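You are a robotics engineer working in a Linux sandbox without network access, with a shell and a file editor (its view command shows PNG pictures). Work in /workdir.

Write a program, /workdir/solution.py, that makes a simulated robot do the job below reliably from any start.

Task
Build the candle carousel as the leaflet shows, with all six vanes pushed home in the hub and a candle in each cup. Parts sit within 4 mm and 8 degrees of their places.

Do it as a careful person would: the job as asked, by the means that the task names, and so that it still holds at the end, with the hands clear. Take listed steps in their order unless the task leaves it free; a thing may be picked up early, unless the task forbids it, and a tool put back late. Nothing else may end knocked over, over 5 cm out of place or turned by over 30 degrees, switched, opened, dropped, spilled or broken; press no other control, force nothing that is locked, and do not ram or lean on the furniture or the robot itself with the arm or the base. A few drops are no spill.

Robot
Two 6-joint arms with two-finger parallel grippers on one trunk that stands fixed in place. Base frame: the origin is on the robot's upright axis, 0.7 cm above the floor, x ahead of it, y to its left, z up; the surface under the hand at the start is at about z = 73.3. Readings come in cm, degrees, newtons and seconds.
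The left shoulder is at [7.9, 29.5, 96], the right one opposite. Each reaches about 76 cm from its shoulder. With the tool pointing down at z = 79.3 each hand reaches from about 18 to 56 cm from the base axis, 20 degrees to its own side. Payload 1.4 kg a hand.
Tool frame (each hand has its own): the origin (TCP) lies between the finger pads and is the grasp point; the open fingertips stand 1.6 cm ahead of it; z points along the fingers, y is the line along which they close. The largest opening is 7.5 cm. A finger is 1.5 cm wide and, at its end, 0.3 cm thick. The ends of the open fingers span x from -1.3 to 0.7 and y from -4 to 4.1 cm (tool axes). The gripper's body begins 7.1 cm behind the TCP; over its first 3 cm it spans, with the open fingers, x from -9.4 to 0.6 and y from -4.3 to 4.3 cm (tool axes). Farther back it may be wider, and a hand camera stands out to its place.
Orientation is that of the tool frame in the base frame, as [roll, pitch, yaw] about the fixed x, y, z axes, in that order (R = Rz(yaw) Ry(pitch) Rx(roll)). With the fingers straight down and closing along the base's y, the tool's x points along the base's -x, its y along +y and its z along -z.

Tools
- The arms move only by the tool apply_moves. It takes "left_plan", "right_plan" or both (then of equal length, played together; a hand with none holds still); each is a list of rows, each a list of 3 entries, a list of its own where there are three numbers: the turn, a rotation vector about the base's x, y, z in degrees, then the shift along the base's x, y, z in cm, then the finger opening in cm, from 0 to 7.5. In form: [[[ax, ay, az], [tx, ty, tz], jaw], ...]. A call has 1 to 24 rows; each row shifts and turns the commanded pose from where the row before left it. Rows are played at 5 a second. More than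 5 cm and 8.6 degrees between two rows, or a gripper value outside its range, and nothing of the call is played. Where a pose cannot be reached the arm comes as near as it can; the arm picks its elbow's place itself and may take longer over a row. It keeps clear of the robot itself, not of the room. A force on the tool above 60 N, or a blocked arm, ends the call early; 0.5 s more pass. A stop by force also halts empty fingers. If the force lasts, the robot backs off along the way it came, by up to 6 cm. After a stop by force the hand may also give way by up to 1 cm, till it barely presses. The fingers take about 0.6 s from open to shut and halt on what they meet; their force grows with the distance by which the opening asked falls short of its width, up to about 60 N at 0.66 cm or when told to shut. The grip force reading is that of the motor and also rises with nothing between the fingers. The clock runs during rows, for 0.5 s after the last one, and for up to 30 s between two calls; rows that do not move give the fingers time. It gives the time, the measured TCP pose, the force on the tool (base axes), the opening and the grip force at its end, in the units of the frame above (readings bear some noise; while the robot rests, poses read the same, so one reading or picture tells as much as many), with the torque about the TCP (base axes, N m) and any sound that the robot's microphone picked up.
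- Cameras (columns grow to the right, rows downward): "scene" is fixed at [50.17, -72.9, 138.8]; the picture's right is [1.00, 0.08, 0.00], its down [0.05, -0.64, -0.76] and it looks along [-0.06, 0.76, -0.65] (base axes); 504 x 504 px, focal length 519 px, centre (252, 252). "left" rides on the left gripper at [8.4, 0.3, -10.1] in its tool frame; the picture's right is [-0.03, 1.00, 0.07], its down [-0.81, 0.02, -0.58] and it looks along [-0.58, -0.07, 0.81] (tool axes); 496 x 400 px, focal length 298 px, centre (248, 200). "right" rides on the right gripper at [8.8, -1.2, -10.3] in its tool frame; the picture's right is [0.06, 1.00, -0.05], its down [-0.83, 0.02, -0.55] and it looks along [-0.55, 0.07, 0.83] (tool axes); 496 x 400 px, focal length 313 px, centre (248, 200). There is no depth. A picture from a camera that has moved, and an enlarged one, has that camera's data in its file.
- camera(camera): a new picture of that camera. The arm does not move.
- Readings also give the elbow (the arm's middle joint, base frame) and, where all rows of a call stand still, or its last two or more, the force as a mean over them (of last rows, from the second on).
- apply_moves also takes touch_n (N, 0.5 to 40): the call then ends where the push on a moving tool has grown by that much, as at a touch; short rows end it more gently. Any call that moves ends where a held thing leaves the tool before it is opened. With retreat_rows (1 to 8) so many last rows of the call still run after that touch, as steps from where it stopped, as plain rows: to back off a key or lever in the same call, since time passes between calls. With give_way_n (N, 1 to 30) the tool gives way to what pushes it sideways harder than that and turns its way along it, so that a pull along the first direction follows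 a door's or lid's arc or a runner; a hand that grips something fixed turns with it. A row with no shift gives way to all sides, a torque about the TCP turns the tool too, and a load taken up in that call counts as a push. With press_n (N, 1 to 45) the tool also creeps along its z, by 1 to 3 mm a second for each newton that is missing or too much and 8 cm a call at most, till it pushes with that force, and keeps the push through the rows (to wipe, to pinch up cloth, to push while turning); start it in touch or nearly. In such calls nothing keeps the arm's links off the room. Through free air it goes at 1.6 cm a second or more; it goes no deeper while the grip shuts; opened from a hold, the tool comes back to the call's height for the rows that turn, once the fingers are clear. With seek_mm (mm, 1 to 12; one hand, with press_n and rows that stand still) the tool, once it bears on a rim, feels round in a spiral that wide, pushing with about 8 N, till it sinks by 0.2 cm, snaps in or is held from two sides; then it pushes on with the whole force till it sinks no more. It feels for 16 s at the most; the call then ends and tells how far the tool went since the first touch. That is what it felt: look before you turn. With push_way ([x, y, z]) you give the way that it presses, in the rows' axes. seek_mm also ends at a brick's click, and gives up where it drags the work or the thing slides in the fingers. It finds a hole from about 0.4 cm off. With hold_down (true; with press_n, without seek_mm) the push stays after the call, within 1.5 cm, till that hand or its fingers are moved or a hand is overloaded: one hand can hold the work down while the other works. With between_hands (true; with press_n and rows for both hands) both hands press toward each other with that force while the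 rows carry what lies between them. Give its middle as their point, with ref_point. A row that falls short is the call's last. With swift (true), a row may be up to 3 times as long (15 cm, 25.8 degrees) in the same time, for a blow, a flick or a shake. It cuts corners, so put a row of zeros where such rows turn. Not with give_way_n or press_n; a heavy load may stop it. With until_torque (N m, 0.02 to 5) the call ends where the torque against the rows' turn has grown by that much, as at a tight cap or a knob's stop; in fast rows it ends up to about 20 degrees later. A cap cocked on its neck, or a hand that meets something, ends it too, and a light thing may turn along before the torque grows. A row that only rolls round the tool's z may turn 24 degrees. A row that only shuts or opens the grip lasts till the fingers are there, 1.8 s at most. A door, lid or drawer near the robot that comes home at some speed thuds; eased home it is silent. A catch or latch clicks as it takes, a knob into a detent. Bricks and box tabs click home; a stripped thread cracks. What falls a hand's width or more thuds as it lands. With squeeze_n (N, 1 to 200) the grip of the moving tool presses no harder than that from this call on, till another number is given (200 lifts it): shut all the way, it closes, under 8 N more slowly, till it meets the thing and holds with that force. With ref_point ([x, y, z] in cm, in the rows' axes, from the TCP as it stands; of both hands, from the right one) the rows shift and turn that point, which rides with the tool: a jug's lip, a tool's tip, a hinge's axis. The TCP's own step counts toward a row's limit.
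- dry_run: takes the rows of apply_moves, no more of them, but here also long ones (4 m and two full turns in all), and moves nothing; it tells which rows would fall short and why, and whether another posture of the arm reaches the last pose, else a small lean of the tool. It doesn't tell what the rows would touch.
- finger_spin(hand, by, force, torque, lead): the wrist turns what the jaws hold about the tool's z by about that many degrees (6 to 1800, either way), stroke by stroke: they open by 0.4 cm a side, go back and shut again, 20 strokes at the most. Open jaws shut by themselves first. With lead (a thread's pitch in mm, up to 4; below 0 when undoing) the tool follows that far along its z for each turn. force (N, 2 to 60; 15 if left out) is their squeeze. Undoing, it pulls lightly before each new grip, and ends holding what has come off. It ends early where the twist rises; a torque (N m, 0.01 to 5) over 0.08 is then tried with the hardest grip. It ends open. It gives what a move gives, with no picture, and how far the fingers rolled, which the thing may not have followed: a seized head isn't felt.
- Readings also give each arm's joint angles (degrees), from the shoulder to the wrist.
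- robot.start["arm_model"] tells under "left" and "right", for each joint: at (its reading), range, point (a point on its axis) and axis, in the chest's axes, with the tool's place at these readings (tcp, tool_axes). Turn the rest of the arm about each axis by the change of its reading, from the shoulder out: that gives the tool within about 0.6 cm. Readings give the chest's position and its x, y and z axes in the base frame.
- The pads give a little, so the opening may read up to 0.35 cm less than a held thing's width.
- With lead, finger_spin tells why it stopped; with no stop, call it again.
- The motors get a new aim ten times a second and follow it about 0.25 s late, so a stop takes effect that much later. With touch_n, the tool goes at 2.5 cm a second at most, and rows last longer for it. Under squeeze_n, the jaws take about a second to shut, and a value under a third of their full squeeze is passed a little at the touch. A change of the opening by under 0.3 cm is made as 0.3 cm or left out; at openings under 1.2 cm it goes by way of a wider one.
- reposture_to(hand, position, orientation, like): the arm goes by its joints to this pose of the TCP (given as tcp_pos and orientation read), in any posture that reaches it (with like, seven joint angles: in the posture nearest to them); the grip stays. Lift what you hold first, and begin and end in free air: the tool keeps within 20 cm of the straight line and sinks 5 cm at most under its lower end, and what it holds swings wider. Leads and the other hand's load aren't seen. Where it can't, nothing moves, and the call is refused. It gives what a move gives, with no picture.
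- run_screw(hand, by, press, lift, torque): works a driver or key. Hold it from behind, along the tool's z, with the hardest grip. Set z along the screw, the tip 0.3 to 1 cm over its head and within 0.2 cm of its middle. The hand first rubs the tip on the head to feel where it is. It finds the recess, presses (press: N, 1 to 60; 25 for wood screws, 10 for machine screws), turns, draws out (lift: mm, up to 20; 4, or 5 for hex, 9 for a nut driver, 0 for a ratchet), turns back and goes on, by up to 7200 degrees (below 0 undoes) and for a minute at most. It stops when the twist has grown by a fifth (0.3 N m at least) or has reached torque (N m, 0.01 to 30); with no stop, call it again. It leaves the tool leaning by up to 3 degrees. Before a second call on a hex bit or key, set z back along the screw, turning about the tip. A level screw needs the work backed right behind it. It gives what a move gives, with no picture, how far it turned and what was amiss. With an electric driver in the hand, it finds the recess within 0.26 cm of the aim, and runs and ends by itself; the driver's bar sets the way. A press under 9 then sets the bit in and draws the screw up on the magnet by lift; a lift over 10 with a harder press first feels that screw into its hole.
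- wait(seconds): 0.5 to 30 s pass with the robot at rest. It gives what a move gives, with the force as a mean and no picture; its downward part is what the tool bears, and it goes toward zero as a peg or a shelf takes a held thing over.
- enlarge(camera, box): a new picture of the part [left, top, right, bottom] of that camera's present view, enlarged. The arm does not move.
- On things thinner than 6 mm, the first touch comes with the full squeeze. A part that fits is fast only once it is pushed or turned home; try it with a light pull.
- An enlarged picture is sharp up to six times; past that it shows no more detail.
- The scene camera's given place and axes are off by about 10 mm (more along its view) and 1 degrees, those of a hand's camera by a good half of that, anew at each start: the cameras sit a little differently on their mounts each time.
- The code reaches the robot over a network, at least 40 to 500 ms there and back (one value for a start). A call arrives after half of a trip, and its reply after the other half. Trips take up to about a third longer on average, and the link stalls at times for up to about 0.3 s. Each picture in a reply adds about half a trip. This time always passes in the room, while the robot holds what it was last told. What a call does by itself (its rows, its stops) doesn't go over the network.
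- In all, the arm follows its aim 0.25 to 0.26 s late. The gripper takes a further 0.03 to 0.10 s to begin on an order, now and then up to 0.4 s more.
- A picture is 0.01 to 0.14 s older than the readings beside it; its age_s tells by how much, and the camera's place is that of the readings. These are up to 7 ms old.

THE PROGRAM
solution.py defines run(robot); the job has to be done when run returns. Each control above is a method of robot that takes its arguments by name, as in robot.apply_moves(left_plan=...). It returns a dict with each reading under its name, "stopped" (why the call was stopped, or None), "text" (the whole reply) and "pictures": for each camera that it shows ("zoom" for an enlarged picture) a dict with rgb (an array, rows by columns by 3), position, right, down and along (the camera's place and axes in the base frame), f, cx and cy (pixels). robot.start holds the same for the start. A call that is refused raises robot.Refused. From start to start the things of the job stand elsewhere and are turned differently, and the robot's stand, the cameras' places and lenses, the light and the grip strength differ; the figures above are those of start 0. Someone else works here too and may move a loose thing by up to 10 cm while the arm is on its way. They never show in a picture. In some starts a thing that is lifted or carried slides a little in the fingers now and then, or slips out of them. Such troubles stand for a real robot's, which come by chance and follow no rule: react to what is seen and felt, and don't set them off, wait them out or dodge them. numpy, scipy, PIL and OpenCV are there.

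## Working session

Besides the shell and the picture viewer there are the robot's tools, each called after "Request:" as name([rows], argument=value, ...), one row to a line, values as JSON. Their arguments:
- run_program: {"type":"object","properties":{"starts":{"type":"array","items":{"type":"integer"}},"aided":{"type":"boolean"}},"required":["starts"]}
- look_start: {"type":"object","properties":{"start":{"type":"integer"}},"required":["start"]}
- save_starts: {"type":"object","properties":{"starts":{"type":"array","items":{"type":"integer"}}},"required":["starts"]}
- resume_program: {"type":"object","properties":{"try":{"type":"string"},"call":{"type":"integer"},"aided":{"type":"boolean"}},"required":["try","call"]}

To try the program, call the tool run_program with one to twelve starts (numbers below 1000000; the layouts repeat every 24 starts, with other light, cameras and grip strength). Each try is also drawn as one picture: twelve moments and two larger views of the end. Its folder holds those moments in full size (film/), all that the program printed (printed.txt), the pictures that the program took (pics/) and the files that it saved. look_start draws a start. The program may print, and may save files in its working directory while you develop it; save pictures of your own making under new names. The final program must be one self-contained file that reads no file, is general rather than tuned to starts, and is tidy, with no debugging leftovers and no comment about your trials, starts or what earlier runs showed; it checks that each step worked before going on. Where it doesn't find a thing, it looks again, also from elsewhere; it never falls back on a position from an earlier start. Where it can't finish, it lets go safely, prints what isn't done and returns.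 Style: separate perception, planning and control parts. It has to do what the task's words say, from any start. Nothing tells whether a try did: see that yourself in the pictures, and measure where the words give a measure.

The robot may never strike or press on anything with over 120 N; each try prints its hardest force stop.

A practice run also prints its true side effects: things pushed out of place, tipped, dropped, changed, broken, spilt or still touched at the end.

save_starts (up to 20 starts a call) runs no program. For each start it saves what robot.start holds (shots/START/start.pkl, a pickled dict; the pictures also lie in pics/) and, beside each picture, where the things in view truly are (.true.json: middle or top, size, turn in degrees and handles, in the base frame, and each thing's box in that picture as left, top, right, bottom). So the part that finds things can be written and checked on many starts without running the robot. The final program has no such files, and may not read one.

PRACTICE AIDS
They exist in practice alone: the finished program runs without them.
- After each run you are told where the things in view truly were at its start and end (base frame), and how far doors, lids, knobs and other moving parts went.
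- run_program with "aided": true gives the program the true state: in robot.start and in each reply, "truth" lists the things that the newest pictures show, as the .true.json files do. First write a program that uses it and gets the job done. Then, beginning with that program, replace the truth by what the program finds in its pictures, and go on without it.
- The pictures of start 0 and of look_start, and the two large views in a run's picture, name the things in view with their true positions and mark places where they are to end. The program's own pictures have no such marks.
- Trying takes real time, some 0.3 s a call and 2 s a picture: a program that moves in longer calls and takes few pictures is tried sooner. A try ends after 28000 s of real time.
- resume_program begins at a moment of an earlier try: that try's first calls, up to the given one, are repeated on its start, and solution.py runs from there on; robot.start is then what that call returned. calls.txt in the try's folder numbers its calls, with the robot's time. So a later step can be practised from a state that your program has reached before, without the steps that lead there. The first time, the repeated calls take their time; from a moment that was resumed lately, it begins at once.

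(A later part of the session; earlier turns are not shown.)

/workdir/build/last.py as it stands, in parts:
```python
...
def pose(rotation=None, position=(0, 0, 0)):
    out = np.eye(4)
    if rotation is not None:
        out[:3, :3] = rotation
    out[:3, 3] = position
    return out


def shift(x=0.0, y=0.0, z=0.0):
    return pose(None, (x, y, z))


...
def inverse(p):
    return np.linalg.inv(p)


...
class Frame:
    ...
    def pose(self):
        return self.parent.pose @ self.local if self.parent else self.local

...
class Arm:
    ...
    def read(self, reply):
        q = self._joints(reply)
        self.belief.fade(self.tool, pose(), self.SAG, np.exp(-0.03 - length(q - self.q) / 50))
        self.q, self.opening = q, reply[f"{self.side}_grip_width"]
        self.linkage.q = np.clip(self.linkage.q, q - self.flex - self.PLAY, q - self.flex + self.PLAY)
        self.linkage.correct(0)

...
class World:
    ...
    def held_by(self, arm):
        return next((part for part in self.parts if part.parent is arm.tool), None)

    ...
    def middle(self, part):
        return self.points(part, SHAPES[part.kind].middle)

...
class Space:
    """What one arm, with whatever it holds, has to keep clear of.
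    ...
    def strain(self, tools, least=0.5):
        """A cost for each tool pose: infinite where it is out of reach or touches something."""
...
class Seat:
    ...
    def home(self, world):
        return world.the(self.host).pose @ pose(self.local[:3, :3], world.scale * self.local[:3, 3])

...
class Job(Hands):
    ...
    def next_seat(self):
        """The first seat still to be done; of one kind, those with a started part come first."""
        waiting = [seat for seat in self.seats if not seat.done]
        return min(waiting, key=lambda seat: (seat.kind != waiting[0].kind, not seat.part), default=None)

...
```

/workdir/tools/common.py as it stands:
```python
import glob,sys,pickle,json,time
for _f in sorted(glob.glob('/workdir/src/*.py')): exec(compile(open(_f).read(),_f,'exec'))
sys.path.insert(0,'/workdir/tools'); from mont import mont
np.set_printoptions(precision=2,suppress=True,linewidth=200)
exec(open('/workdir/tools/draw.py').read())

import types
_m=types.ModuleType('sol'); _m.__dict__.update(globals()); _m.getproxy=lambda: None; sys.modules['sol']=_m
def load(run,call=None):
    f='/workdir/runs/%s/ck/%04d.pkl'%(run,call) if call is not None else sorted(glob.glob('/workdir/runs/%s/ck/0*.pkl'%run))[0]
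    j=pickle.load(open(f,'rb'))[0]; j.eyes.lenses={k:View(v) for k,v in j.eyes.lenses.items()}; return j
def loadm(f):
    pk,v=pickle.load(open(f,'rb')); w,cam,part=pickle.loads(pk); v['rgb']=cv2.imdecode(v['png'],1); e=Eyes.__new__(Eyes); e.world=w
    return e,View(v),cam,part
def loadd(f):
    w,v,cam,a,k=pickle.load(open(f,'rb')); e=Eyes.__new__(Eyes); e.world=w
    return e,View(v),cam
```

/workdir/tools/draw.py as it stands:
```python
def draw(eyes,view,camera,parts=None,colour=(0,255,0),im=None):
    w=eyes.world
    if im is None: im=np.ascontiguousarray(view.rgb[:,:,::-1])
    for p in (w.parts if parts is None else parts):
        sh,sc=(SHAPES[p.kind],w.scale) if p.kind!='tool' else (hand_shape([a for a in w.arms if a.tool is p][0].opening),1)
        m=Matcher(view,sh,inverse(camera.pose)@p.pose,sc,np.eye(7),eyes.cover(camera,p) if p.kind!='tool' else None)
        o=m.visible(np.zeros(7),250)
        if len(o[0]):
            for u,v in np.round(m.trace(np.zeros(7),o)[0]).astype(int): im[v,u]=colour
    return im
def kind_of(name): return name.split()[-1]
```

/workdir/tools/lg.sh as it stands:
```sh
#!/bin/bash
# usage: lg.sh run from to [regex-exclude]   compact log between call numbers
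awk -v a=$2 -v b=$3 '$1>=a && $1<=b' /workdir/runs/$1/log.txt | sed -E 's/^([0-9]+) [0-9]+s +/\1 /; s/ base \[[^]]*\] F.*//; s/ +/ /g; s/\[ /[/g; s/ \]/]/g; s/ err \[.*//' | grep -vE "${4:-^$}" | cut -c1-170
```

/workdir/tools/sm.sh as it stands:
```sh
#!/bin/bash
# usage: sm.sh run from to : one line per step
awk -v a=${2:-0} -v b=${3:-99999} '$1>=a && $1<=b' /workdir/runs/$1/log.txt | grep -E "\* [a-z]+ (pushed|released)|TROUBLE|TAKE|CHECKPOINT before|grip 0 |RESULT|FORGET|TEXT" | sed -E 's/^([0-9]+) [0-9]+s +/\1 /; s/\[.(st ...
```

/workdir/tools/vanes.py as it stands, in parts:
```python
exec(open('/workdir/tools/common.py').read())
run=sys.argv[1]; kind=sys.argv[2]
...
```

```bash
cd /workdir && tools/lg.sh 032_start0 1262 1286; echo;  tools/lg.sh 032_start0 1420 1480 'see'; echo; tools/lg.sh 032_start0 1699 1745
```

```text
1262 see right hub True q0.92 n147 s6 [0.18 0.09 0.04 0.23 -0.07 -0.74]
1262 see right vane True q0.95 n43 s7 [0.06 0.03 0.07 -0.67 0.84 0.05]
1262 * vane released [0. 0.02 0.91] [-0. 0. 0.02 0.57 -0.54 0.47]
1262 CHECKPOINT before vane scale 0.9651
1262 PLAN 13.7 right relay (9.4, 0, 0) 3.7s
1262 TAKE right vane [30.77 -5.6 74.16] cost 3.3 tilt 20 yaw -269 [2.3 0. 0.] [0.03 0. 1.49]
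1264 glide right 3 [31.2 -8.96 80.43] q [36. 22. 120. 26. 17. -52.]
1265 see right vane True q0.94 n226 s1 [-0.15 -0.08 -0.12 0.01 0.36 0.53]
1267 glide right 1 [30.72 -9.43 76.96] q [35. 27. 123. 19. 18. -52.]
1268 see right vane True q0.91 n213 s15 [0.13 0.16 0.06 0.07 0.41 -0.32]
1270 glide right 1 [30.86 -9.4 76.02] q [36. 29. 123. 18. 17. -52.]
1275 steer 5 False 2.6->2.6 [0.01 -0.06 -0.43 0.41 -0.27 0.68]
1276 see right vane True q0.87 n221 s2 [-0.02 -0.07 0.02 0.06 -0.01 -0.14]
1281 steer 5 False 3.0->3.0 [0.08 -0.06 -0.48 0.63 -0.37 0.74]
1281 * tool grasping [-0.08 0.07 0.49 -0.63 0.37 -0.74]
1282 grip 0 0.0 29.8
1282 TROUBLE the fingers did not close on the vane ['step', 'fit_vane', 'fetch', 'pick_up', '<lambda>', 'close_on']
1282 CHECKPOINT stock scale 0.9650
1283 grip 2.81 2.81 0.0
1285 glide right 1 [31.43 -10.53 81.36] q [33. 20. 122. 28. 18. -55.]
1286 see scene base True q0.93 n312 s0 [0.01 0. -0. 0.02 -0.09 -0.1]
1286 CHECKPOINT before vane scale 0.9650
1286 PLAN 13.9 right relay (9.4, 0, 0) 4.5s
1286 TAKE right vane [37.21 -34.95 74.7] cost 2.8 tilt 5 yaw -77 [2.3 0. 0.] [0.03 0. 1.49]

1420 CHECKPOINT before vane scale 0.9657
1420 PLAN 15.6 left relay (9.4, 0, 0) 3.9s
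1420 TAKE left vane [30.87 -5.58 74.18] cost 3.2 tilt 3 yaw -87 [2.3 0. 0.] [-0.06 0. 1.26]
1424 glide right 1 [23.85 -55.35 106.8] q [-52. -2. 88. 68. 0. -1.]
1430 glide left 3 [31.65 -9.28 80.8] q [-58. 63. 46. 66. -4. 27.]
1433 glide left 1 [30.99 -8.88 76.97] q [-59. 65. 52. 60. -4. 24.]
1436 glide left 1 [31.12 -9.07 76.01] q [-59. 66. 52. 58. -4. 24.]
1441 steer 5 False 4.8->4.2 [-0.23 0.42 -0.49 0.61 1.94 0.08]
1449 steer 7 False 4.1->4.5 [-0.2 0.4 -0.6 0.38 1.81 0.12]
1449 * tool grasping [0.16 -0.39 0.6 -0.38 -1.81 -0.12]
1449 TROUBLE the fingers do not get to the vane ['step', 'fit_vane', 'fetch', 'pick_up', '<lambda>', 'close_on']
1449 CHECKPOINT stock scale 0.9658
1451 glide left 1 [30.99 -8.91 80.59] q [-59. 63. 48. 66. -3. 24.]
1452 CHECKPOINT before vane scale 0.9658
1452 PLAN 15.7 right relay (9.4, 0, 0) 4.3s
1452 TAKE right vane [30.55 -5.53 74.14] cost 3.3 tilt 21 yaw -264 [2.3 0. 0.] [0.03 0. 1.49]
1458 glide left 3 [25.51 54.42 105.36] q [52. -0. 88. 68. -0. 1.]
1462 glide right 1 [31.35 -8.95 80.41] q [35. 25. 117. 31. 19. -58.]
1465 glide right 1 [31.33 -9. 76.92] q [35. 30. 119. 24. 19. -58.]
1468 glide right 1 [31.28 -9.16 76.08] q [35. 31. 120. 22. 19. -58.]
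1473 steer 5 False 3.1->3.0 [0.05 -0.08 -0.49 0.1 0.08 0.93]
1479 steer 5 False 3.5->3.1 [-0.02 -0.09 -0.51 0.79 0.89 0.71]
1479 * tool grasping [-0.01 0.11 0.51 -0.79 -0.89 -0.71]
1480 grip 0 0.0 18.9
1480 TROUBLE the fingers did not close on the vane ['step', 'fit_vane', 'fetch', 'pick_up', '<lambda>', 'close_on']
1480 CHECKPOINT stock scale 0.9658

1699 see scene hub True q0.90 n121 s5 [0.03 0.09 0. 0.37 -0.1 -0.31]
1699 see scene vane True q0.90 n72 s5 [0. -0.01 0.03 0.41 -0.14 -0.75]
1699 * vane released [0.03 0.01 0.73] [0. 0.03 -0.01 0.51 -0.4 -0.33]
1699 CHECKPOINT before end scale 0.9660
1703 glide left 1 [34.68 22.95 102.75] q [-8. -10. 104. 58. -22. 41.]
1704 see left base True q0.93 n271 s3 [-0.18 -0.13 -0.13 0.21 0.26 -0.49]
1705 regain left turntable True from 0.92 [-0.05 0.08 -0. -0.27 0.02 26.62]
1705 regain left hub True from 0.79 [0.11 -0.16 -0.01 0.57 0.2 -26.71]
1705 see left turntable True q0.85 n266 s0 [-0. 0. -0.01 -0.02 0. -0.]
1705 see left candle True q1.00 n46 s1 [-0.03 -0.09 0.06 -0.29 -0.07 -0.95]
1705 see left candle True q0.97 n73 s0 [0.01 -0.04 0.01 0.34 0.02 -0.05]
1705 see left candle True q0.97 n74 s1 [-0.04 0.03 -0.06 0.24 -0.02 -0.34]
1705 see left candle True q1.00 n70 s0 [0.01 -0.05 0.02 -0.15 0.15 0.45]
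1705 see left post True q0.94 n92 s2 [-0.02 0. -0.01 0.03 -0.86 -1.6]
1705 see left post True q0.97 n140 s3 [-0.04 -0.01 0. 0.69 -0.67 -1.43]
1705 see left bridge True q0.94 n190 s2 [0.2 0.08 0.1 0.6 -0.71 -1.32]
1705 see left hub True q0.81 n187 s0 [0. -0. -0. 0. 0.18 -0.01]
1705 see left vane True q0.94 n109 s3 [0.12 -0.02 -0. 1.86 0.95 0.74]
1705 see left vane True q0.91 n202 s2 [0.05 -0.02 -0.1 -2.04 0.22 0.38]
1705 see left vane True q0.92 n197 s1 [0.01 0.01 -0.13 0.21 0.58 0.06]
1705 see left vane True q0.89 n164 s1 [-0.01 0.01 -0.05 0.34 -0.65 0.3]
1705 see left vane True q0.91 n131 s2 [0.06 -0. -0.07 -0.18 -1.43 -0.57]
1705 see left vane True q0.95 n136 s4 [0.18 0.13 0.28 0.64 -0.35 2.29]
1707 glide right 2 [38.54 -10.68 101.98] q [25. 12. 85. 60. 20. -36.]
1708 see right base True q0.88 n271 s2 [0.2 -0.08 0.03 0.11 0.22 -0.11]
1709 regain right turntable True from 0.88 [0. -0.14 -0.01 0.34 -0.04 0.45]
1709 regain right hub True from 0.61 [0.16 0.37 -0.19 0.21 -1.1 -0.33]
1709 see right turntable True q0.88 n261 s0 [-0. 0.01 -0.01 -0.04 -0.05 0.03]
1709 see right candle True q0.94 n72 s1 [-0.02 0.05 -0.05 0.29 0.35 -0.54]
1709 see right candle True q0.96 n28 s1 [0.02 0.07 -0.02 0.44 -0.59 -0.92]
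1709 see right candle True q0.97 n75 s4 [-0.02 -0.05 -0.02 0.15 0.68 -1.31]
1709 see right candle True q0.89 n73 s4 [0.05 0.08 -0.05 0.05 0.06 0.48]
1709 see right post True q0.95 n134 s5 [-0.02 -0.04 0.1 -0.91 -3.33 1.89]
1709 see right post True q0.95 n105 s0 [-0. -0.01 0.01 -0.03 -0.03 0.07]
1709 see right bridge True q0.88 n145 s1 [-0. -0.04 0.03 0.25 0.1 0.24]
1709 see right hub True q0.89 n191 s1 [-0.01 -0. -0.01 0.03 -0.38 -0.]
1709 see right vane True q0.92 n143 s2 [0.1 -0.01 -0.04 0.54 -0.21 0.1]
1709 see right vane True q0.93 n202 s23 [-0. 0.02 -0.01 0.68 -0.81 1.4]
1709 see right vane True q0.94 n197 s5 [-0. 0.03 -0.1 0.71 0.25 0.24]
1709 see right vane True q0.87 n139 s7 [0.01 0.01 -0.09 0.56 -0.98 -0.41]
1709 see right vane True q0.87 n128 s3 [0.02 -0.01 -0.03 -0.96 0.53 0.26]
1709 see right vane True q0.89 n140 s14 [0.06 0.05 0.09 1.43 0.69 0.53]
1709 * turntable inspected [True, True] [0.11 0.08 0.83] [0. 0. 0. 0. 0. 0.]
1709 * candle inspected [True, True] [-0. 0.02 1.18] [0. 0. 0. 0. 0. -0.]
1709 * candle inspected [True, True] [0.09 0.01 0.87] [0. 0. 0. 0. -0. -0.]
1709 * candle inspected [True, True] [0.02 0.03 1.17] [0. 0. 0. 0. -0. 0.]
1709 * candle inspected [True, True] [0.04 0.04 1.06] [0. 0. 0. 0. 0. 0.]
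1709 * post inspected [True, True] [-0.01 0. 0.36] [0. 0. 0. -0. -0. -0.]
1709 * post inspected [True, True] [0.04 0.02 0.22] [0. 0. 0. -0. -0. -0.]
1709 * bridge inspected [True, True] [0.05 0.11 0.8] [0. 0. 0. -0. -0. -0.]
1709 * hub inspected [True, True] [-0.09 0.16 0.44] [0. 0. 0. -0. -0. 0.]
1709 * vane inspected [True, True] [0.07 0.03 2.03] [0. 0. 0. 0. 0. 0.]
1709 * vane inspected [True, True] [-0.03 0.01 2.39] [0. 0. 0. -0. 0. -0.]
1709 * vane inspected [True, True] [-0.01 0.02 1.77] [0. 0. 0. -0. -0. -0.]
1709 * vane inspected [True, True] [0.01 0.01 2.72] [0. 0. 0. -0. -0. -0.]
1709 * vane inspected [True, True] [-0.11 0.01 2.9] [0. 0. 0. 0. -0. -0.]
1709 * vane inspected [True, True] [0.46 0.01 2.15] [0. 0. 0. 0. -0. -0.]
1710 see scene base True q0.95 n316 s2 [-0.06 0.07 -0.09 -0.01 0.04 0.01]
1714 glide left 2 [42.63 21.56 98.47] q [14. 26. 132. -53. -85. -99.]
1714 TAKE right hub [47.3 6.27 94.45] cost 0.0 tilt 66 yaw 60 [-0.91 -0.53 1.58] [-0.01 0. 1.4]
1716 glide right 1 [43.91 0.34 96.4] q [30. 14. 116. -13. 27. -13.]
1717 see right hub True q0.67 n177 s12 [-0.27 0.31 -0.23 1. 7. 1.25]
1719 glide right 1 [45.8 2.84 95.27] q [30. 23. 105. -7. 34. -17.]
1720 see right hub False q0.55 n160 s19 [0.29 -0.02 0.14 -0.74 -0.23 -0.02]
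1720 TROUBLE the hub is not where it was ['step', 'fit_vane', 'turn_hub', '<lambda>', 'close_on', 'check']
1720 CHECKPOINT stock scale 0.9659
1722 glide right 1 [44.07 -1.12 97.28] q [26. 14. 112. -4. 37. -20.]
1723 see scene base True q0.93 n313 s0 [-0. 0. -0.02 0.01 0.02 -0.01]
1727 glide left 2 [34.45 22.91 102.82] q [-7. -10. 105. 58. -23. 41.]
1728 see left base True q0.95 n289 s2 [-0.07 -0.11 -0. 0.26 -0.2 -0.16]
1729 regain left turntable True from 0.94 [-0.05 0.06 -0.01 -0.15 -0.04 -0.63]
1729 regain left hub True from 0.54 [0.22 -0.31 -0.19 1.08 0.27 -13.99]
1729 see left turntable True q0.86 n275 s0 [0. 0. -0. -0.04 0.03 -0.01]
1729 see left candle True q1.00 n55 s1 [-0.04 -0. 0.02 -0.05 -0.34 -0.23]
1729 see left candle True q1.00 n74 s1 [0.02 -0.04 -0.01 0.14 0.22 0.32]
1729 see left candle True q0.96 n74 s4 [-0.06 0.06 -0.09 0.34 -0.04 -0.48]
1729 see left candle True q1.00 n76 s0 [0. -0.05 0.02 0.17 0.11 0.5]
1729 see left post True q0.90 n64 s0 [-0.01 0. 0. -0.37 -0. -0.15]
1729 see left post True q0.95 n143 s1 [-0.03 0.01 0. -0.02 0.06 0.03]
1729 see left bridge True q0.94 n161 s0 [-0.07 0.02 0.01 0.01 -0.36 -0.13]
1729 see left hub True q0.81 n199 s0 [-0. -0. -0.02 0.06 -0.02 0.08]
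1729 see left vane True q0.94 n162 s0 [0.06 -0.01 -0.04 0.26 -0.58 -0.32]
1729 see left vane True q0.92 n147 s3 [0.01 -0. -0.05 -1.99 0.87 0.47]
1729 see left vane True q0.88 n100 s2 [0.22 0.01 0.04 1.47 0.22 1.09]
1729 see left vane True q0.93 n204 s1 [-0.02 -0.01 -0.06 -0.56 -0.95 -0.63]
1729 see left vane True q0.95 n193 s2 [-0.07 -0.06 -0.25 -0.64 0.92 -1.34]
1729 see left vane True q0.75 n174 s6 [0.37 0.09 0.17 -1.09 -1.64 -0.21]
1731 glide right 1 [38.29 -10.66 102.39] q [25. 11. 85. 60. 20. -36.]
1732 see right base True q0.91 n273 s4 [0.13 -0.21 0.07 0.27 0.37 -0.1]
1733 regain right turntable True from 0.90 [-0.02 -0.08 0.03 0.33 -0.1 0.59]
1733 regain right hub True from 0.55 [-0.09 0.34 -0. -0.38 -1.27 -2.05]
1733 see right turntable True q0.87 n263 s0 [0. 0. -0.01 -0.02 -0.01 0.02]
1733 see right candle True q0.93 n72 s0 [-0.02 -0. -0.03 0.05 0.2 -0.18]
1733 see right candle True q0.96 n26 s2 [0.02 0.09 -0.03 0.58 -1.19 -1.13]
1733 see right candle True q0.99 n76 s8 [-0.04 -0.1 -0.01 -0.24 -2.15 0.06]
1733 see right candle True q0.92 n73 s4 [0.05 0.09 -0.06 0.18 -0.22 0.33]
1733 see right post True q0.96 n131 s3 [-0.01 0. 0.07 -0.7 -0.75 0.54]
1733 see right post True q0.94 n115 s1 [0. -0.06 0.04 -0.09 -0.16 0.15]
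1733 see right bridge True q0.81 n134 s1 [-0.02 0. 0.01 0.1 0.04 -0.15]
1733 see right hub True q0.91 n214 s0 [-0. -0. 0.02 0.03 0.14 -0.08]
1733 see right vane True q0.93 n202 s4 [-0.01 0. 0. -1.4 0.72 0.67]
1733 see right vane True q0.95 n191 s9 [-0.01 -0.01 -0.15 -0.64 1.25 -0.12]
1733 see right vane True q0.85 n163 s7 [0.19 0.02 0.14 0.58 0.69 -0.06]
1733 see right vane True q0.79 n105 s6 [-0.03 0.02 0.02 -0.81 1.24 -1.08]
1733 see right vane True q0.84 n144 s2 [-0. -0.06 -0.06 0.48 0.2 0.28]
1733 see right vane True q0.92 n152 s8 [0.04 -0.02 -0.06 -1.57 0.42 -1.05]
1733 * turntable inspected [True, True] [0.09 0.06 0.74] [0. 0. 0. -0. 0. 0.]
1733 * candle inspected [True, True] [-0.01 0.02 1.22] [0. 0. 0. -0. 0. -0.]
1733 * candle inspected [True, True] [0.12 0.02 2.04] [0. 0. 0. 0. 0. 0.]
1733 * candle inspected [True, True] [0.03 0.05 0.96] [0. 0. 0. 0. 0. -0.]
1733 * candle inspected [True, True] [0.03 0.04 0.94] [0. 0. 0. 0. -0. -0.]
1733 * post inspected [True, True] [-0.01 0.01 0.44] [0. 0. 0. 0. 0. -0.]
1733 * post inspected [True, True] [0. 0.02 0.21] [0. 0. 0. 0. -0. -0.]
1733 * bridge inspected [True, True] [0.06 0.13 0.78] [0. 0. 0. 0. 0. 0.]
1733 * hub inspected [False, True, True] [-0.07 0.05 0.6] [0. 0. 0. 0. 0. -0.]
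1733 * vane inspected [True, True] [-0.04 0.01 2.81] [0. 0. 0. 0. 0. -0.]
1733 * vane inspected [True, True] [-0.03 0.02 2.81] [0. 0. 0. -0. 0. -0.]
1733 * vane inspected [True, True] [0.03 0.02 1.43] [0. 0. 0. -0. 0. -0.]
1733 * vane inspected [True, True] [0.04 0.02 1.62] [0. 0. 0. 0. -0. -0.]
1733 * vane inspected [True, True] [0.01 0.02 1.27] [0. 0. 0. 0. -0. -0.]
1733 * vane inspected [True, True] [0.08 0.05 1.98] [0. 0. 0. 0. 0. 0.]
1733 CHECKPOINT before end scale 0.9659
1734 see left base True q0.96 n292 s1 [0.01 -0.03 0.05 0.12 0.1 -0.11]
1735 regain left turntable True from 0.95 [-0.03 0.04 -0.01 -0.19 -0.15 -0.49]
1735 regain left hub True from 0.52 [0.28 -0.38 -0.1 0.41 0.91 0.19]
1735 see left turntable True q0.87 n275 s0 [-0. 0. -0.01 -0.03 0.03 -0.01]
1735 see left candle True q1.00 n55 s1 [-0.04 0.01 0.01 -0.04 -0.25 -0.25]
1735 see left candle True q1.00 n74 s0 [0.01 -0.04 0. 0.09 0.06 0.13]
1735 see left candle True q0.96 n74 s3 [-0.06 0.05 -0.07 0.28 0.08 -0.37]
1735 see left candle True q1.00 n75 s0 [0. -0.06 0.02 0.18 0.12 0.52]
1735 see left post True q0.92 n62 s0 [-0. 0.02 -0.01 -0.36 -0.05 -0.23]
1735 see left post True q0.97 n142 s1 [-0.04 0.04 -0.01 -0.17 0.08 -0.03]
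1735 see left bridge True q0.95 n165 s0 [-0.06 0.01 0.01 0.04 -0.2 -0.24]
1735 see left hub True q0.83 n206 s0 [-0.01 -0.01 -0.09 -0.04 0.12 -0.02]
1735 see left vane True q0.95 n162 s1 [0.02 0.01 0.01 -1.05 0.2 0.04]
1735 see left vane True q0.92 n147 s2 [-0. -0.02 -0.09 -1.4 0.51 0.22]
1735 see left vane True q0.91 n100 s1 [0.13 -0. 0.03 0.39 0.38 0.53]
1735 see left vane True q0.92 n204 s1 [-0.04 -0. -0.05 -0.86 -1. 0.17]
1735 see left vane True q0.95 n193 s1 [-0.04 -0.02 -0.15 0.15 0.5 -0.]
1735 see left vane True q0.83 n166 s6 [0.01 0.06 0.14 -1.18 -2.06 -0.13]
1736 see right base True q0.92 n273 s2 [-0.02 -0.01 0.06 0.07 -0.1 0.06]
1737 regain right turntable True from 0.91 [-0.02 -0.1 0.04 0.3 0.05 0.39]
1737 regain right hub True from 0.56 [-0.13 0.37 0.02 -0.34 -1.31 -2.21]
1737 see right turntable True q0.87 n264 s0 [0. 0. -0.01 -0.01 0.02 0.01]
1737 see right candle True q0.94 n72 s0 [-0.02 -0.02 -0.01 -0.01 0.18 -0.15]
1737 see right candle True q0.98 n33 s1 [-0. 0.07 -0.03 0.42 -0.91 -0.84]
1737 see right candle True q1.00 n77 s9 [-0.03 -0.07 -0.03 -0.12 -4.69 1.17]
1737 see right candle True q0.90 n73 s4 [0.04 0.1 -0.03 0.32 -0.92 0.49]
1737 see right post True q0.95 n132 s2 [0. 0. 0.05 -0.57 -0.39 0.26]
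1737 see right post True q0.94 n114 s1 [-0. -0.05 0.02 -0.09 -0.26 0.2]
1737 see right bridge True q0.82 n134 s0 [-0.01 0. 0.01 0.06 0.02 -0.13]
1737 see right hub True q0.91 n214 s0 [-0. -0. 0.02 0.06 0.28 -0.15]
1737 see right vane True q0.93 n201 s3 [0.02 -0.01 -0.03 -1.08 0.62 0.27]
1737 see right vane True q0.95 n191 s9 [-0.02 -0.02 -0.19 -0.84 1.04 -0.04]
1737 see right vane True q0.84 n163 s7 [0.17 0.03 0.14 0.65 0.66 0.04]
1737 see right vane True q0.79 n105 s7 [-0.03 0.02 0.03 -0.83 1.26 -1.1]
1737 see right vane True q0.82 n144 s3 [-0. -0.07 -0.07 0.54 0.14 0.22]
1737 see right vane True q0.91 n152 s8 [0.03 -0.03 -0.06 -1.16 0.92 -1.57]
1737 * turntable inspected [True, True] [0.09 0.07 0.67] [0. 0. 0. 0. -0. 0.]
1737 * candle inspected [True, True] [-0.02 0.02 1.19] [0. 0. 0. 0. -0. -0.]
1737 * candle inspected [True, True] [0.14 0.02 2.55] [0. 0. 0. 0. -0. 0.]
1737 * candle inspected [True, True] [0.03 0.05 1.04] [0. 0. 0. 0. -0. 0.]
1737 * candle inspected [True, True] [0.03 0.04 0.99] [0. 0. 0. 0. -0. 0.]
1737 * post inspected [True, True] [-0.01 0.01 0.43] [0. 0. 0. 0. 0. -0.]
1737 * post inspected [True, True] [-0.01 0.02 0.22] [0. 0. 0. -0. -0. 0.]
1737 * bridge inspected [True, True] [0.06 0.14 0.79] [0. 0. 0. 0. 0. 0.]
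1737 * hub inspected [True, True] [-0.06 0.04 0.71] [0. 0. 0. -0. 0. -0.]
1737 * vane inspected [True, True] [-0.05 0.01 2.82] [0. 0. 0. 0. 0. -0.]
1737 * vane inspected [True, True] [-0.03 0.02 2.94] [0. 0. 0. 0. -0. -0.]
1737 * vane inspected [True, True] [0.03 0.02 1.54] [0. 0. 0. -0. -0. -0.]
1737 * vane inspected [True, True] [0.05 0.02 1.67] [0. 0. 0. 0. -0. -0.]
1737 * vane inspected [True, True] [0.03 0.02 1.36] [0. 0. 0. -0. -0. -0.]
1737 * vane inspected [True, True] [0.07 0.05 1.62] [0. 0. 0. -0. 0. 0.]
1741 glide left 1 [25.53 54.32 105.45] q [52. -0. 88. 68. -1. 1.]
1745 glide right 1 [23.77 -55.16 106.57] q [-52. -2. 89. 68. 1. -2.]
1745 RESULT built
1745 END cpu 213 wait 3533
```

```bash
cd /workdir; ls runs/032_start0; grep -E "\* .* base" runs/032_start0/log.txt | sed -E 's/^([0-9]+) .* \* ([a-z]+ [a-z]+).* base (\[[^]]*\]).*/\1 \2 \3/' | awk 'NR%6==0' | tr '\n' ';' | cut -c1-1800; echo; grep -h "board" runs/032_start*/log.txt | grep -c True;  grep "board False" runs/032_start*/log.txt | cut -c1-90
```

```text
calls.txt
ck
film
film.png
log.txt
o
pics
printed.txt
solution.py
180 turntable released [-0. -0.];274 candle pushed [ 0.09 -0.12];351 candle shaken [ 0.11 -0.15];410 candle at [ 0.14 -0.2 ];461 candle at [ 0.11 -0.24];519 post at [-0.05 -0.43];557 tool grasping [-0.07 -0.22];602 post released [-0.09 -0.61];671 bridge pushed [-0.08 -0.57];724 hub pushed [-0.05 -0.52];799 hub swung [ 0.32 -1.55];840 vane released [ 0.31 -1.6 ];884 candle inspected [ 0.13 -1.53];922 tool grasping [ 0.18 -1.57];990 vane shaken [ 0.19 -1.57];1055 tool grasping [ 0.24 -1.61];1122 vane pushed [ 0.27 -1.6 ];1206 tool grasping [ 0.42 -1.83];1248 vane pushed [ 0.41 -1.84];1348 tool grasping [ 0.45 -1.74];1387 vane pushed [ 0.45 -1.74];1494 candle inspected [ 0.42 -1.72];1494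 bridge inspected [ 0.42 -1.72];1494 vane inspected [ 0.42 -1.72];1587 candle inspected [ 0.53 -1.67];1587 hub inspected [ 0.53 -1.67];1599 tool grasping [ 0.52 -1.68];1674 vane shaken [ 0.43 -1.68];1709 candle inspected [ 0.3  -1.62];1709 bridge inspected [ 0.3  -1.62];1709 vane inspected [ 0.3  -1.62];1733 candle inspected [ 0.38 -1.67];1733 vane inspected [ 0.38 -1.67];1737 candle inspected [ 0.38 -1.65];1737 bridge inspected [ 0.38 -1.65];1737 vane inspected [ 0.38 -1.65];

138
runs/032_start0/log.txt:895 1631s     see scene board False q0.25 n269 s9 [-0.01  0.   -0.
runs/032_start0/log.txt:903 1647s     see right board False q0.23 n174 s4 [-0.07 -0.01 -0.
```

```bash
cd /workdir && cat > /tmp/a.py <<'E'
exec(open('/workdir/tools/common.py').read())
j=load('032_start0',199); w=j.world; arm=w.arms[0]; part=w.held_by(arm); seat=j.next_seat()
g=replace(arm.grasp,local=inverse(part.local))
print(gap(arm.grasp.local,g.local), seat.home(w)[:3,3])
for p in w.parts: print(p.kind,w.middle(p),p.pose[2,2].round(2),end='; ')
for gg in (arm.grasp,g):
    space = Space(w, arm, gg.width + 1.2, None, [part])
    homes = seat.home(w) @ SYMMETRIES[part.kind]; tools=homes@gg.local
    for stage in (shift(z=seat.depth + 1.5) @ tools, tools, tools @ shift(z=-4)):
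        print(space.strain(stage).round(1))
E
timeout 100 python /tmp/a.py
```

```text
[-0.1  -0.24 -0.25  1.46 -0.44  0.34] [55.5   2.25 76.  ]
base [49.34  6.54 75.68] 1.0; turntable [49.32  6.57 85.04] 1.0; post [53.33 35.34 82.07] 1.0; hub [36.01 26.   76.36] 1.0; bridge [27.95 27.11 73.87] 1.0; vane [ 49.34 -24.75  75.91] 1.0; vane [ 60.39 -29.56  74.71] 0.97; vane [ 56.47 -10.61  75.9 ] 1.0; vane [ 38.98 -34.96  74.56] 0.98; vane [31.7  -5.91 74.03] 0.7; vane [ 39.05 -15.21  74.76] 0.97; candle [47.5  37.78 76.55] 1.0; candle [44.2  35.45 76.54] 1.0; candle [28.38 46.38 79.59] 1.0; candle [42.06 38.29 76.55] 1.0; post [53.03 40.99 81.85] 1.0; [inf inf inf inf inf inf inf inf inf inf inf 2.3 1.5 inf inf 1.  1.9 inf inf inf inf inf inf inf inf inf inf inf inf inf]
[inf inf inf inf inf inf inf inf inf inf inf 1.8 1.2 inf inf 1.1 1.5 2.8 inf inf inf inf inf inf inf inf inf inf inf inf]
[inf inf inf inf inf inf inf inf inf inf inf 2.2 0.8 inf inf 0.8 inf inf inf inf inf inf inf inf inf inf inf inf inf inf]
[inf inf inf inf inf inf inf inf inf inf inf inf inf inf inf inf inf inf inf inf inf inf inf inf inf inf inf inf inf inf]
[inf inf inf inf inf inf inf inf inf inf inf inf 3.5 inf inf 3.3 inf inf inf inf inf inf inf inf inf inf inf inf inf inf]
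[inf inf inf inf inf inf inf inf inf inf inf 2.2 1.3 inf inf 0.9 2.7 inf inf inf inf inf inf inf inf inf inf inf inf inf]
```

```bash
cd /workdir && tools/lg.sh 032_start0 734 760 | tail -n +4; tools/lg.sh 032_start0 776 800 | grep -E "base|swung"; cat runs/032_start0/printed.txt | tail -32 | cut -c1-260 | tail -8
```

```text
734 CHECKPOINT before vane scale 0.9639
734 PLAN -14.4 right relay (9.4, 0, 0) 1.8s
734 TAKE right vane [56.36 -10.5 75.8] cost 0.2 tilt 25 yaw -265 [2.3 0. 0.] [-0.22 0. 0.84]
736 glide right 1 [54.74 -8.09 81.55] q [24. 53. 67. 39. 14. -70.]
737 see right vane True q0.94 n152 s0 [0.05 -0.02 -0.06 0.12 -0.04 0.08]
739 glide right 1 [55.46 -7.66 78.2] q [24. 58. 66. 35. 14. -70.]
740 see right vane True q0.96 n169 s7 [0.12 0.09 0.07 -0.04 0.2 0.08]
742 glide right 1 [55.65 -7.61 76.5] q [24. 60. 65. 34. 14. -70.]
744 steer 2 True 1.8->0.6 [0.09 -0.04 0.02 0.59 0.42 0.05]
745 see right vane True q0.95 n168 s1 [-0.03 0.04 -0.01 0.04 0.07 0.]
745 steer 0 True 0.8->0.8 [0.11 -0.02 0.06 0.57 0.45 0.07]
745 * tool grasping [-0.11 0.02 -0.05 -0.57 -0.45 -0.07]
746 grip 0 1.01 34.5
748 glide right 1 [54.45 -8.31 76.64] q [24. 60. 64. 39. 14. -70.]
749 regain right vane True from 0.95 [-0.22 -0.02 0.05 1.34 -15.02 0.4]
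753 glide right 1 [44.23 -11.82 87.14] q [16. 53. 56. 75. 15. 37.]
754 see right vane True q0.96 n138 s0 [-0.02 -0.01 -0.01 0.06 -0.02 0.12]
754 TAKE left vane [41.66 -11. 87.99] cost 0.1 tilt 69 yaw -77 [9.4 0. 0.] [-0.33 0. 0.56]
758 glide left 3 [34.83 -6.6 91.33] q [-64. 16. 135. -42. 21. 53.]
759 see right vane True q0.95 n136 s0 [0.01 0.01 -0.03 0.03 0.03 -0.1]
760 see left tool True q0.82 n123 s7 [0.26 0.13 0.27 -0.45 0.27 -0.19]
760 see left vane True q0.93 n172 s37 [0.13 0.05 0.05 -0.17 2.05 -0.6]
779 regain scene base True from 0.27 [-0.95 -0.25 -0.1 -0. -0.03 -0.43]
779 see scene base True q0.83 n77 s3 [-0.97 0.2 -0.06 -0. 0.41 0.22]
799 * hub swung 33.34001509874338 [-0.22 0.28 0.09 -0.06 -0.11 0.09]
Setback: the fingers did not close on the vane.
Setback: the fingers do not get to the vane.
Setback: the fingers did not close on the vane.
Setback: the fingers do not get to the vane.
Setback: the fingers do not get to the vane.
Setback: the fingers do not get to the vane.
Setback: the hub is not where it was.
built
```

```bash
cd /workdir && tools/lg.sh 032_start11 312 366 | tail -n +4; echo; tools/lg.sh 032_start11 442 463 'see.*(candle|vane|post|hub|bridge) True'
```

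```text
312 CHECKPOINT before candle scale 0.9950
312 PLAN 8.2 left relay (0, 0, 3.3) 2.0s
312 TAKE left candle [64.42 18.94 75.25] cost 1.8 tilt 35 yaw 3 [0 0 1] [-0.12 0. 1.12]
314 glide left 3 [62.43 18.29 81.37] q [-15. 57. 62. 26. 10. -16.]
315 see left candle True q0.86 n98 s4 [0.17 -0.14 0.06 -2.26 -1.26 0.06]
317 glide left 1 [62.04 18.51 77.68] q [-15. 58. 70. 15. 10. -14.]
318 regain left candle False from 0.76 
318 see left candle True q0.86 n98 s25 [0.01 0.23 0.05 -1.39 0.01 0.47]
320 glide left 1 [62.13 18.74 76.5] q [-14. 58. 72. 11. 10. -14.]
328 steer 8 True 3.1->1.8 [-0.09 0.13 -0.25 -0.32 0.4 0.24]
329 see left candle True q0.84 n98 s10 [0.05 -0.05 0.15 -1.19 0.21 0.47]
330 steer 1 True 2.2->0.9 [-0.06 0.01 -0.13 -0.71 -0.29 -0.13]
330 * tool grasping [0.06 -0.02 0.13 0.71 0.29 0.13]
331 grip 0 1.64 37.5
333 glide left 1 [62.11 18.9 79.] q [-15. 56. 70. 15. 11. -14.]
334 regain left candle True from 0.80 [-0.16 -0.09 -0.14 -0.25 -0.89 0.29]
338 glide left 2 [43.9 0.07 87.78] q [-33. 31. 138. -70. -28. 42.]
339 see left candle True q0.85 n48 s0 [-0. -0.02 0.07 -1.19 -0.14 0.32]
339 TAKE right candle [44.33 -2.25 88.25] cost 0.0 tilt 70 yaw 58 [0. 0. 3.3] [-0.33 0. 0.56]
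341 glide right 1 [42.42 -8.02 90.09] q [13. 19. 127. -20. 50. 3.]
342 see left candle True q0.86 n48 s0 [0.01 -0.01 -0.05 -0.06 -0.04 0.05]
342 see left tool True q0.65 n31 s4 [-0.02 0.34 0.04 0.24 -0.04 -0.41]
343 see right tool True q0.75 n145 s13 [-0.05 -0.01 0.33 0.02 -0.7 -0.16]
343 see right candle True q0.95 n64 s5 [0.14 -0.15 0.18 0.02 -0.16 0.68]
345 glide right 1 [43.46 -4.96 89.22] q [17. 24. 124. -27. 47. 7.]
346 see left candle True q0.80 n56 s2 [0.02 -0.01 -0. 0.13 -0.16 0.17]
346 see left tool True q0.70 n48 s1 [-0. 0. 0.02 0.12 0.16 -0.16]
347 see right tool True q0.74 n142 s8 [-0.06 -0.13 0.03 -0.13 -0.06 0.16]
347 see right candle True q0.97 n60 s3 [0.04 -0.02 0.04 -0.02 0.39 -0.18]
349 glide right 1 [44.14 -3.31 88.43] q [19. 28. 122. -30. 45. 9.]
356 steer 7 True 4.1->0.9 [-0.09 0.11 0.02 -0.29 0.71 0.31]
357 see left candle True q0.85 n56 s2 [0.01 -0.01 0. 0.14 0.09 0.58]
357 see left tool True q0.78 n58 s15 [-0.11 0.07 0.34 -0.46 -0.25 -0.06]
358 see right tool True q0.75 n131 s6 [0.03 -0.11 0.12 0.04 -0.24 0.15]
358 see right candle True q0.95 n56 s6 [0.05 -0.02 0.04 0.04 -0.32 0.]
364 steer 6 False 5.4->2.9 [-0.32 0.32 0.08 0.35 1.91 1.93]
364 * tool grasping [-0.07 -0.84 0.26 -1.01 -2.72 -3.38]
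364 TROUBLE the fingers do not get to the candle ['step', 'fit_from_above', 'fetch', 'hand_over', '<lambda>', 'close_on']
364 CHECKPOINT stock scale 0.9949
365 regain left candle True from 0.92 [-0.05 0.2 -0.01 -0.84 2.83 2.]

442 steer 5 False 6.7->2.2 [-0.05 0.33 0.01 1.38 2.06 1.42]
442 * tool grasping [-0.59 -0.86 0.21 -1.97 -2.7 -2.46]
442 TROUBLE the fingers do not get to the candle ['step', 'fit_from_above', 'fetch', 'hand_over', '<lambda>', 'close_on']
442 CHECKPOINT stock scale 0.9937
443 regain left candle True from 0.78 [0. -0.39 0.06 -1.54 0.76 0.76]
445 glide right 1 [43.07 -30.55 90.14] q [-22. 33. 96. 55. 65. -58.]
446 see scene base True q0.87 n295 s0 [0. 0. -0. 0.01 -0. 0.01]
448 glide right 2 [37.08 -20.57 106.02] q [10. 1. 86. 71. 22. -47.]
449 regain right turntable True from 0.87 [0.5 0.28 0.27 4.56 -3.52 11.04]
449 see right turntable True q0.82 n87 s2 [0. 0.3 -0.52 -1.82 0.91 -0.56]
449 * turntable inspected [True] [0.79 0.29 7.76] [0. 0. 0. -0. 0. -0.]
449 * candle inspected [True] [-0.01 0. 0.91] [0. 0. 0. -0. 0. -0.]
449 * candle inspected [True] [-0.05 0. 1.13] [0. 0. 0. 0. 0. 0.]
449 * candle inspected [None] [0.02 0. 0.82] [0. 0. 0. 0. -0. 0.]
449 CHECKPOINT before turntable scale 0.9938
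451 glide left 3 [34.98 -8.7 81.13] q [-53. 36. 99. 9. 3. -23.]
453 glide left 1 [34.66 -8.22 77.2] q [-53. 41. 102. 2. 3. -23.]
454 grip 3.33 3.31 0.0
456 glide left 1 [32.73 -6.41 81.57] q [-53. 30. 108. 5. 2. -23.]
456 TROUBLE there is no way to grasp a turntable ['step', 'fit_from_above', 'fetch', '<lambda>', 'plan_fetch']
456 CHECKPOINT stock scale 0.9938
456 FORGET candle [36.38 -9.49 76.08]
457 see scene base True q0.79 n283 s1 [-0.12 -0.08 0.03 0. -0.09 -0.27]
461 see scene base True q0.80 n286 s1 [-0. 0.01 -0.01 0. -0.02 -0.08]
461 see scene vane False q0.34 n32 s0 [0. 0. 0. -0.01 0.03 0.04]
462 regain scene vane True [-0.52 1.07 -1.12 10.86 -10.25 -9.98]
462 vet scene vane True [0.9, 0.15]
463 regain scene candle True [-0.31 -0.29 0.07 -0.61 2.96 -0.98]
463 vet scene candle True [0.86, 0.84]
463 discover scene 16 missing []
463 see scene board True q0.97 n155 s9 [0.02 -0.01 -0.02 0.02 -0. -0.02]
463 CHECKPOINT before turntable scale 0.9940
463 PLAN 0.3 right relay None 0.1s
463 TAKE right turntable [49.68 0. 87.04] cost 0.1 tilt 37 yaw 33 [0 0 15] [-0.33 0. 0.56]
```

```bash
cd /workdir && for s in 17 19 12 4 21; do echo "== $s"; tools/sm.sh 032_start$s 0 | grep -E "TROUBLE|FORGET|RESULT"; done
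```

```text
== 17
898 vane;898 r:vane [49 -28 76.95] t6 y86;g0.94;918 l:vane [41 -21 88.42] t82 y-77;945 TROUBLE the fingers do not get to the vane ;
1064 vane;1064 r:vane [58 -29 76.92] t1 y-114;g0.94;1082 l:vane [41 -22 88.04] t85 y-72;1114 TROUBLE the fingers do not get to the vane ;
1118 vane;1127 l:vane [33 -22 88.86] t72 y-96;g0.1;1158 r:hub [52 3 95.79] t70 y-0;1166 TROUBLE the hub is not where it was ;
1176 vane;1179 r:hub [52 3 95.8] t70 y4;1196 TROUBLE the hub is not where it was ;
1413 vane;1413 r:vane [34 -20 75.51] t14 y-263;1418 TROUBLE the vane has moved ;
1542 end;1560 RESULT built;
== 19
61 FORGET post [50.89 32.71 83.67];68 FORGET candle [56.92 38.26 77.62];
833 vane;833 r:vane [44 -28 77.14] t5 y-266;g0.97;855 l:vane [33 -21 88.41] t82 y-78;g0.12;886 r:hub [44 3 96.26] t66 y-0;g4.91;8N:1.24;14N:1.68;20N:1.48;26N:1.76;949 TROUBLE the vane does not go in ;
954 vane;957 r:hub [45 3 96.43] t65 y59;g4.88;8N:0.95;14N:0.12;20N:0.06;1020 TROUBLE the vane or its seat is not where it should be ;
1270 vane;1270 r:vane [35 -32 76.12] t2 y17;1275 TROUBLE the vane has moved ;
1276 vane;1276 r:vane [35 -32 75.86] t2 y7;g0.97;1305 TROUBLE the right arm finds no free way ;
1399 end;1417 RESULT built;
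== 12
893 vane;893 r:vane [60 -10 74.83] t23 y-267;912 TROUBLE the fingers do not get to the vane ;
1255 end;1273 RESULT built;
== 4
38 FORGET candle [41.18 8.13 76.68];39 FORGET candle [56.2 -16.77 75.03];40 FORGET candle [38.85 -18.4 75.68];41 FORGET candle [54. -1.84 75.93];
239 candle;239 l:candle [40 9 77.13] t9 y-34;253 TROUBLE the candle has moved ;
314 candle;314 l:candle [39 9 76.38] t22 y-33;317 TROUBLE the candle is not where it was ;319 FORGET candle [39.55 9.47 76.38];
698 vane;698 r:vane [56 -4 75.46] t20 y-19;703 TROUBLE the vane has moved ;
1268 end;1284 RESULT built;
== 21
34 FORGET vane [43.76 -8.36 76.21];82 FORGET vane [55.54 -19.64 75.89];
1092 vane;1092 r:vane [53 -30 75.21] t1 y-94;g0.94;1110 l:vane [41 -22 87.5] t79 y-83;1111 TEXT dry left hand would fall short: row 23, 24 (row 23: the arm would meet the robot's body; short by 0.6 cm and 4.0 degrees; no clear posture reaches the last pose from here; it does with the tool turned by [-4.0, 5.0, -13.0] degrees about the base axes);1111 TROUBLE a move can't be made (it would fall short) ;
1437 end;1455 RESULT built;
```

```bash
cd /workdir && tools/lg.sh 032_start17 918 945; echo; tools/lg.sh 032_start17 1154 1200 'see.*(candle|post|bridge|turntable|base) True|inspected'
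```

```text
918 see right vane True q0.89 n128 s1 [-0.01 -0.05 0.02 0.73 -1.75 -1.42]
918 TAKE left vane [41.9 -21.9 88.42] cost 0.1 tilt 82 yaw -77 [9.4 0. 0.] [-0.33 0. 0.56]
924 glide left 3 [36.89 -14.68 91.16] q [-57. 37. 125. -63. -6. 62.]
925 see right vane True q0.89 n128 s1 [0. 0. 0.11 0.01 -0.01 0.05]
926 see left tool True q0.84 n117 s4 [0.2 0.04 0.25 -0.13 0.34 0.12]
926 see left vane True q0.92 n167 s34 [0.19 0.01 0.15 0.06 1.88 -0.9]
928 glide left 1 [38.47 -17.16 91.5] q [-57. 41. 117. -61. -5. 61.]
929 see right vane True q0.89 n106 s3 [-0.01 -0.01 0.04 0.1 0.24 -0.04]
930 see left tool True q0.83 n120 s4 [-0. -0.12 0.02 -0.24 -0. 0.15]
930 see left vane True q0.94 n124 s12 [0.05 -0.02 -0. 0.15 0.68 -0.18]
932 glide left 1 [39.69 -19.23 91.32] q [-58. 45. 110. -60. -5. 61.]
938 steer 6 False 13.8->7.1 [-0.27 0.08 -1.14 0.69 0.42 0.91]
939 see right vane True q0.76 n103 s15 [-0. 0.01 -0. -0.49 -0.14 -0.28]
940 see left tool True q0.77 n119 s7 [-0.04 0.17 0.21 -0.41 0.05 0.02]
940 see left vane False q0.54 n103 s35 [-0.07 -0.01 -0.16 0.09 0.72 0.86]
945 steer 5 False 10.2->9.6 [-0.36 -0.08 -1.56 -0.9 -0.38 1.7]
945 * tool grasping [0.44 0.12 1.57 0.92 0.31 -1.92]
945 TROUBLE the fingers do not get to the vane ['step', 'fit_vane', 'fetch', 'hand_over', '<lambda>', 'close_on']
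945 CHECKPOINT stock scale 0.9828

1158 glide left 3 [52.09 19.87 100.21] q [8. 34. 95. 7. -72. -76.]
1158 TAKE right hub [52.22 3.94 95.79] cost 0.0 tilt 70 yaw -0 [-0.91 -0.53 1.58] [-0.01 0. 1.4]
1162 glide right 2 [45.34 3.96 96.77] q [54. 23. 102. -2. -51. 22.]
1163 see right hub True q0.91 n133 s2 [-0.08 0.16 -0.13 1.25 -0.1 -0.24]
1165 glide right 1 [48.18 3.86 95.91] q [51. 27. 98. -3. -48. 20.]
1166 see right hub False q0.40 n135 s3 [0.08 0.01 0.02 0.31 0.06 -0.12]
1166 TROUBLE the hub is not where it was ['step', 'fit_vane', 'turn_hub', '<lambda>', 'close_on', 'check']
1166 CHECKPOINT stock scale 0.9833
1167 regain left vane True from 0.39 [-0.07 0.12 0.04 0.14 3.34 0.01]
1169 glide right 1 [43.7 3.72 98.13] q [56. 20. 103. 2. -51. 24.]
1170 regain scene base False from 0.62 
1174 glide right 2 [42.13 -15.24 103.94] q [18. 11. 80. 64. 19. -41.]
1176 regain right turntable True from 0.86 [0.04 0.05 0.01 2.16 -1.77 -5.41]
1176 regain right hub True from 0.55 [0.07 0.02 -0.05 -0.6 -0.95 9.67]
1176 see right candle None q0.18 n15 s1 [0.03 -0. 0.01 0.06 -0.14 -0.93]
1176 see right hub True q0.93 n236 s0 [-0. -0. 0. -0.01 -0.01 -0.]
1176 see right vane True q0.87 n139 s3 [-0.04 -0.03 -0.06 -1.55 1.8 -0.21]
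1176 see right vane True q0.92 n132 s3 [0.17 -0.03 -0.02 -2.09 0.63 0.]
1176 see right vane True q0.95 n197 s3 [0. 0.01 -0.04 -0.74 0.75 2.22]
1176 CHECKPOINT before vane scale 0.9832
1176 PLAN -38.8 left relay None 0.3s
1179 glide left 1 [51.84 19.26 99.75] q [7. 34. 100. -5. -72. -81.]
1179 TAKE right hub [52.05 3.28 95.8] cost 0.0 tilt 70 yaw 4 [-0.91 -0.53 1.58] [-0.01 0. 1.4]
1183 glide right 2 [45.11 2.62 96.85] q [53. 19. 110. -10. -46. 18.]
1184 see right hub True q0.90 n138 s2 [-0.35 0.07 -0.03 0.87 0.12 0.24]
1186 glide right 1 [48.08 2.52 95.86] q [49. 23. 106. -11. -42. 17.]
1187 see right hub True q0.75 n164 s33 [0.23 0.03 -0.05 -0.07 -0.13 1.11]
1189 glide right 1 [49.67 2.92 95.95] q [48. 25. 103. -12. -41. 16.]
1195 steer 6 False 2.7->2.9 [-0.18 -0.07 -0.44 -0.66 0.93 0.03]
1196 see right hub False q0.35 n160 s14 [-0.07 0.1 0.06 -0.87 -0.12 -0.22]
1196 TROUBLE the hub is not where it was ['step', 'fit_vane', 'turn_hub', '<lambda>', 'close_on', 'check']
1196 CHECKPOINT stock scale 0.9833
1197 regain left vane True from 0.30 [0.22 -0.32 -0.1 -0.64 0.01 -1.08]
1199 glide right 1 [45.26 2.51 97.68] q [52. 17. 111. -11. -45. 19.]
```

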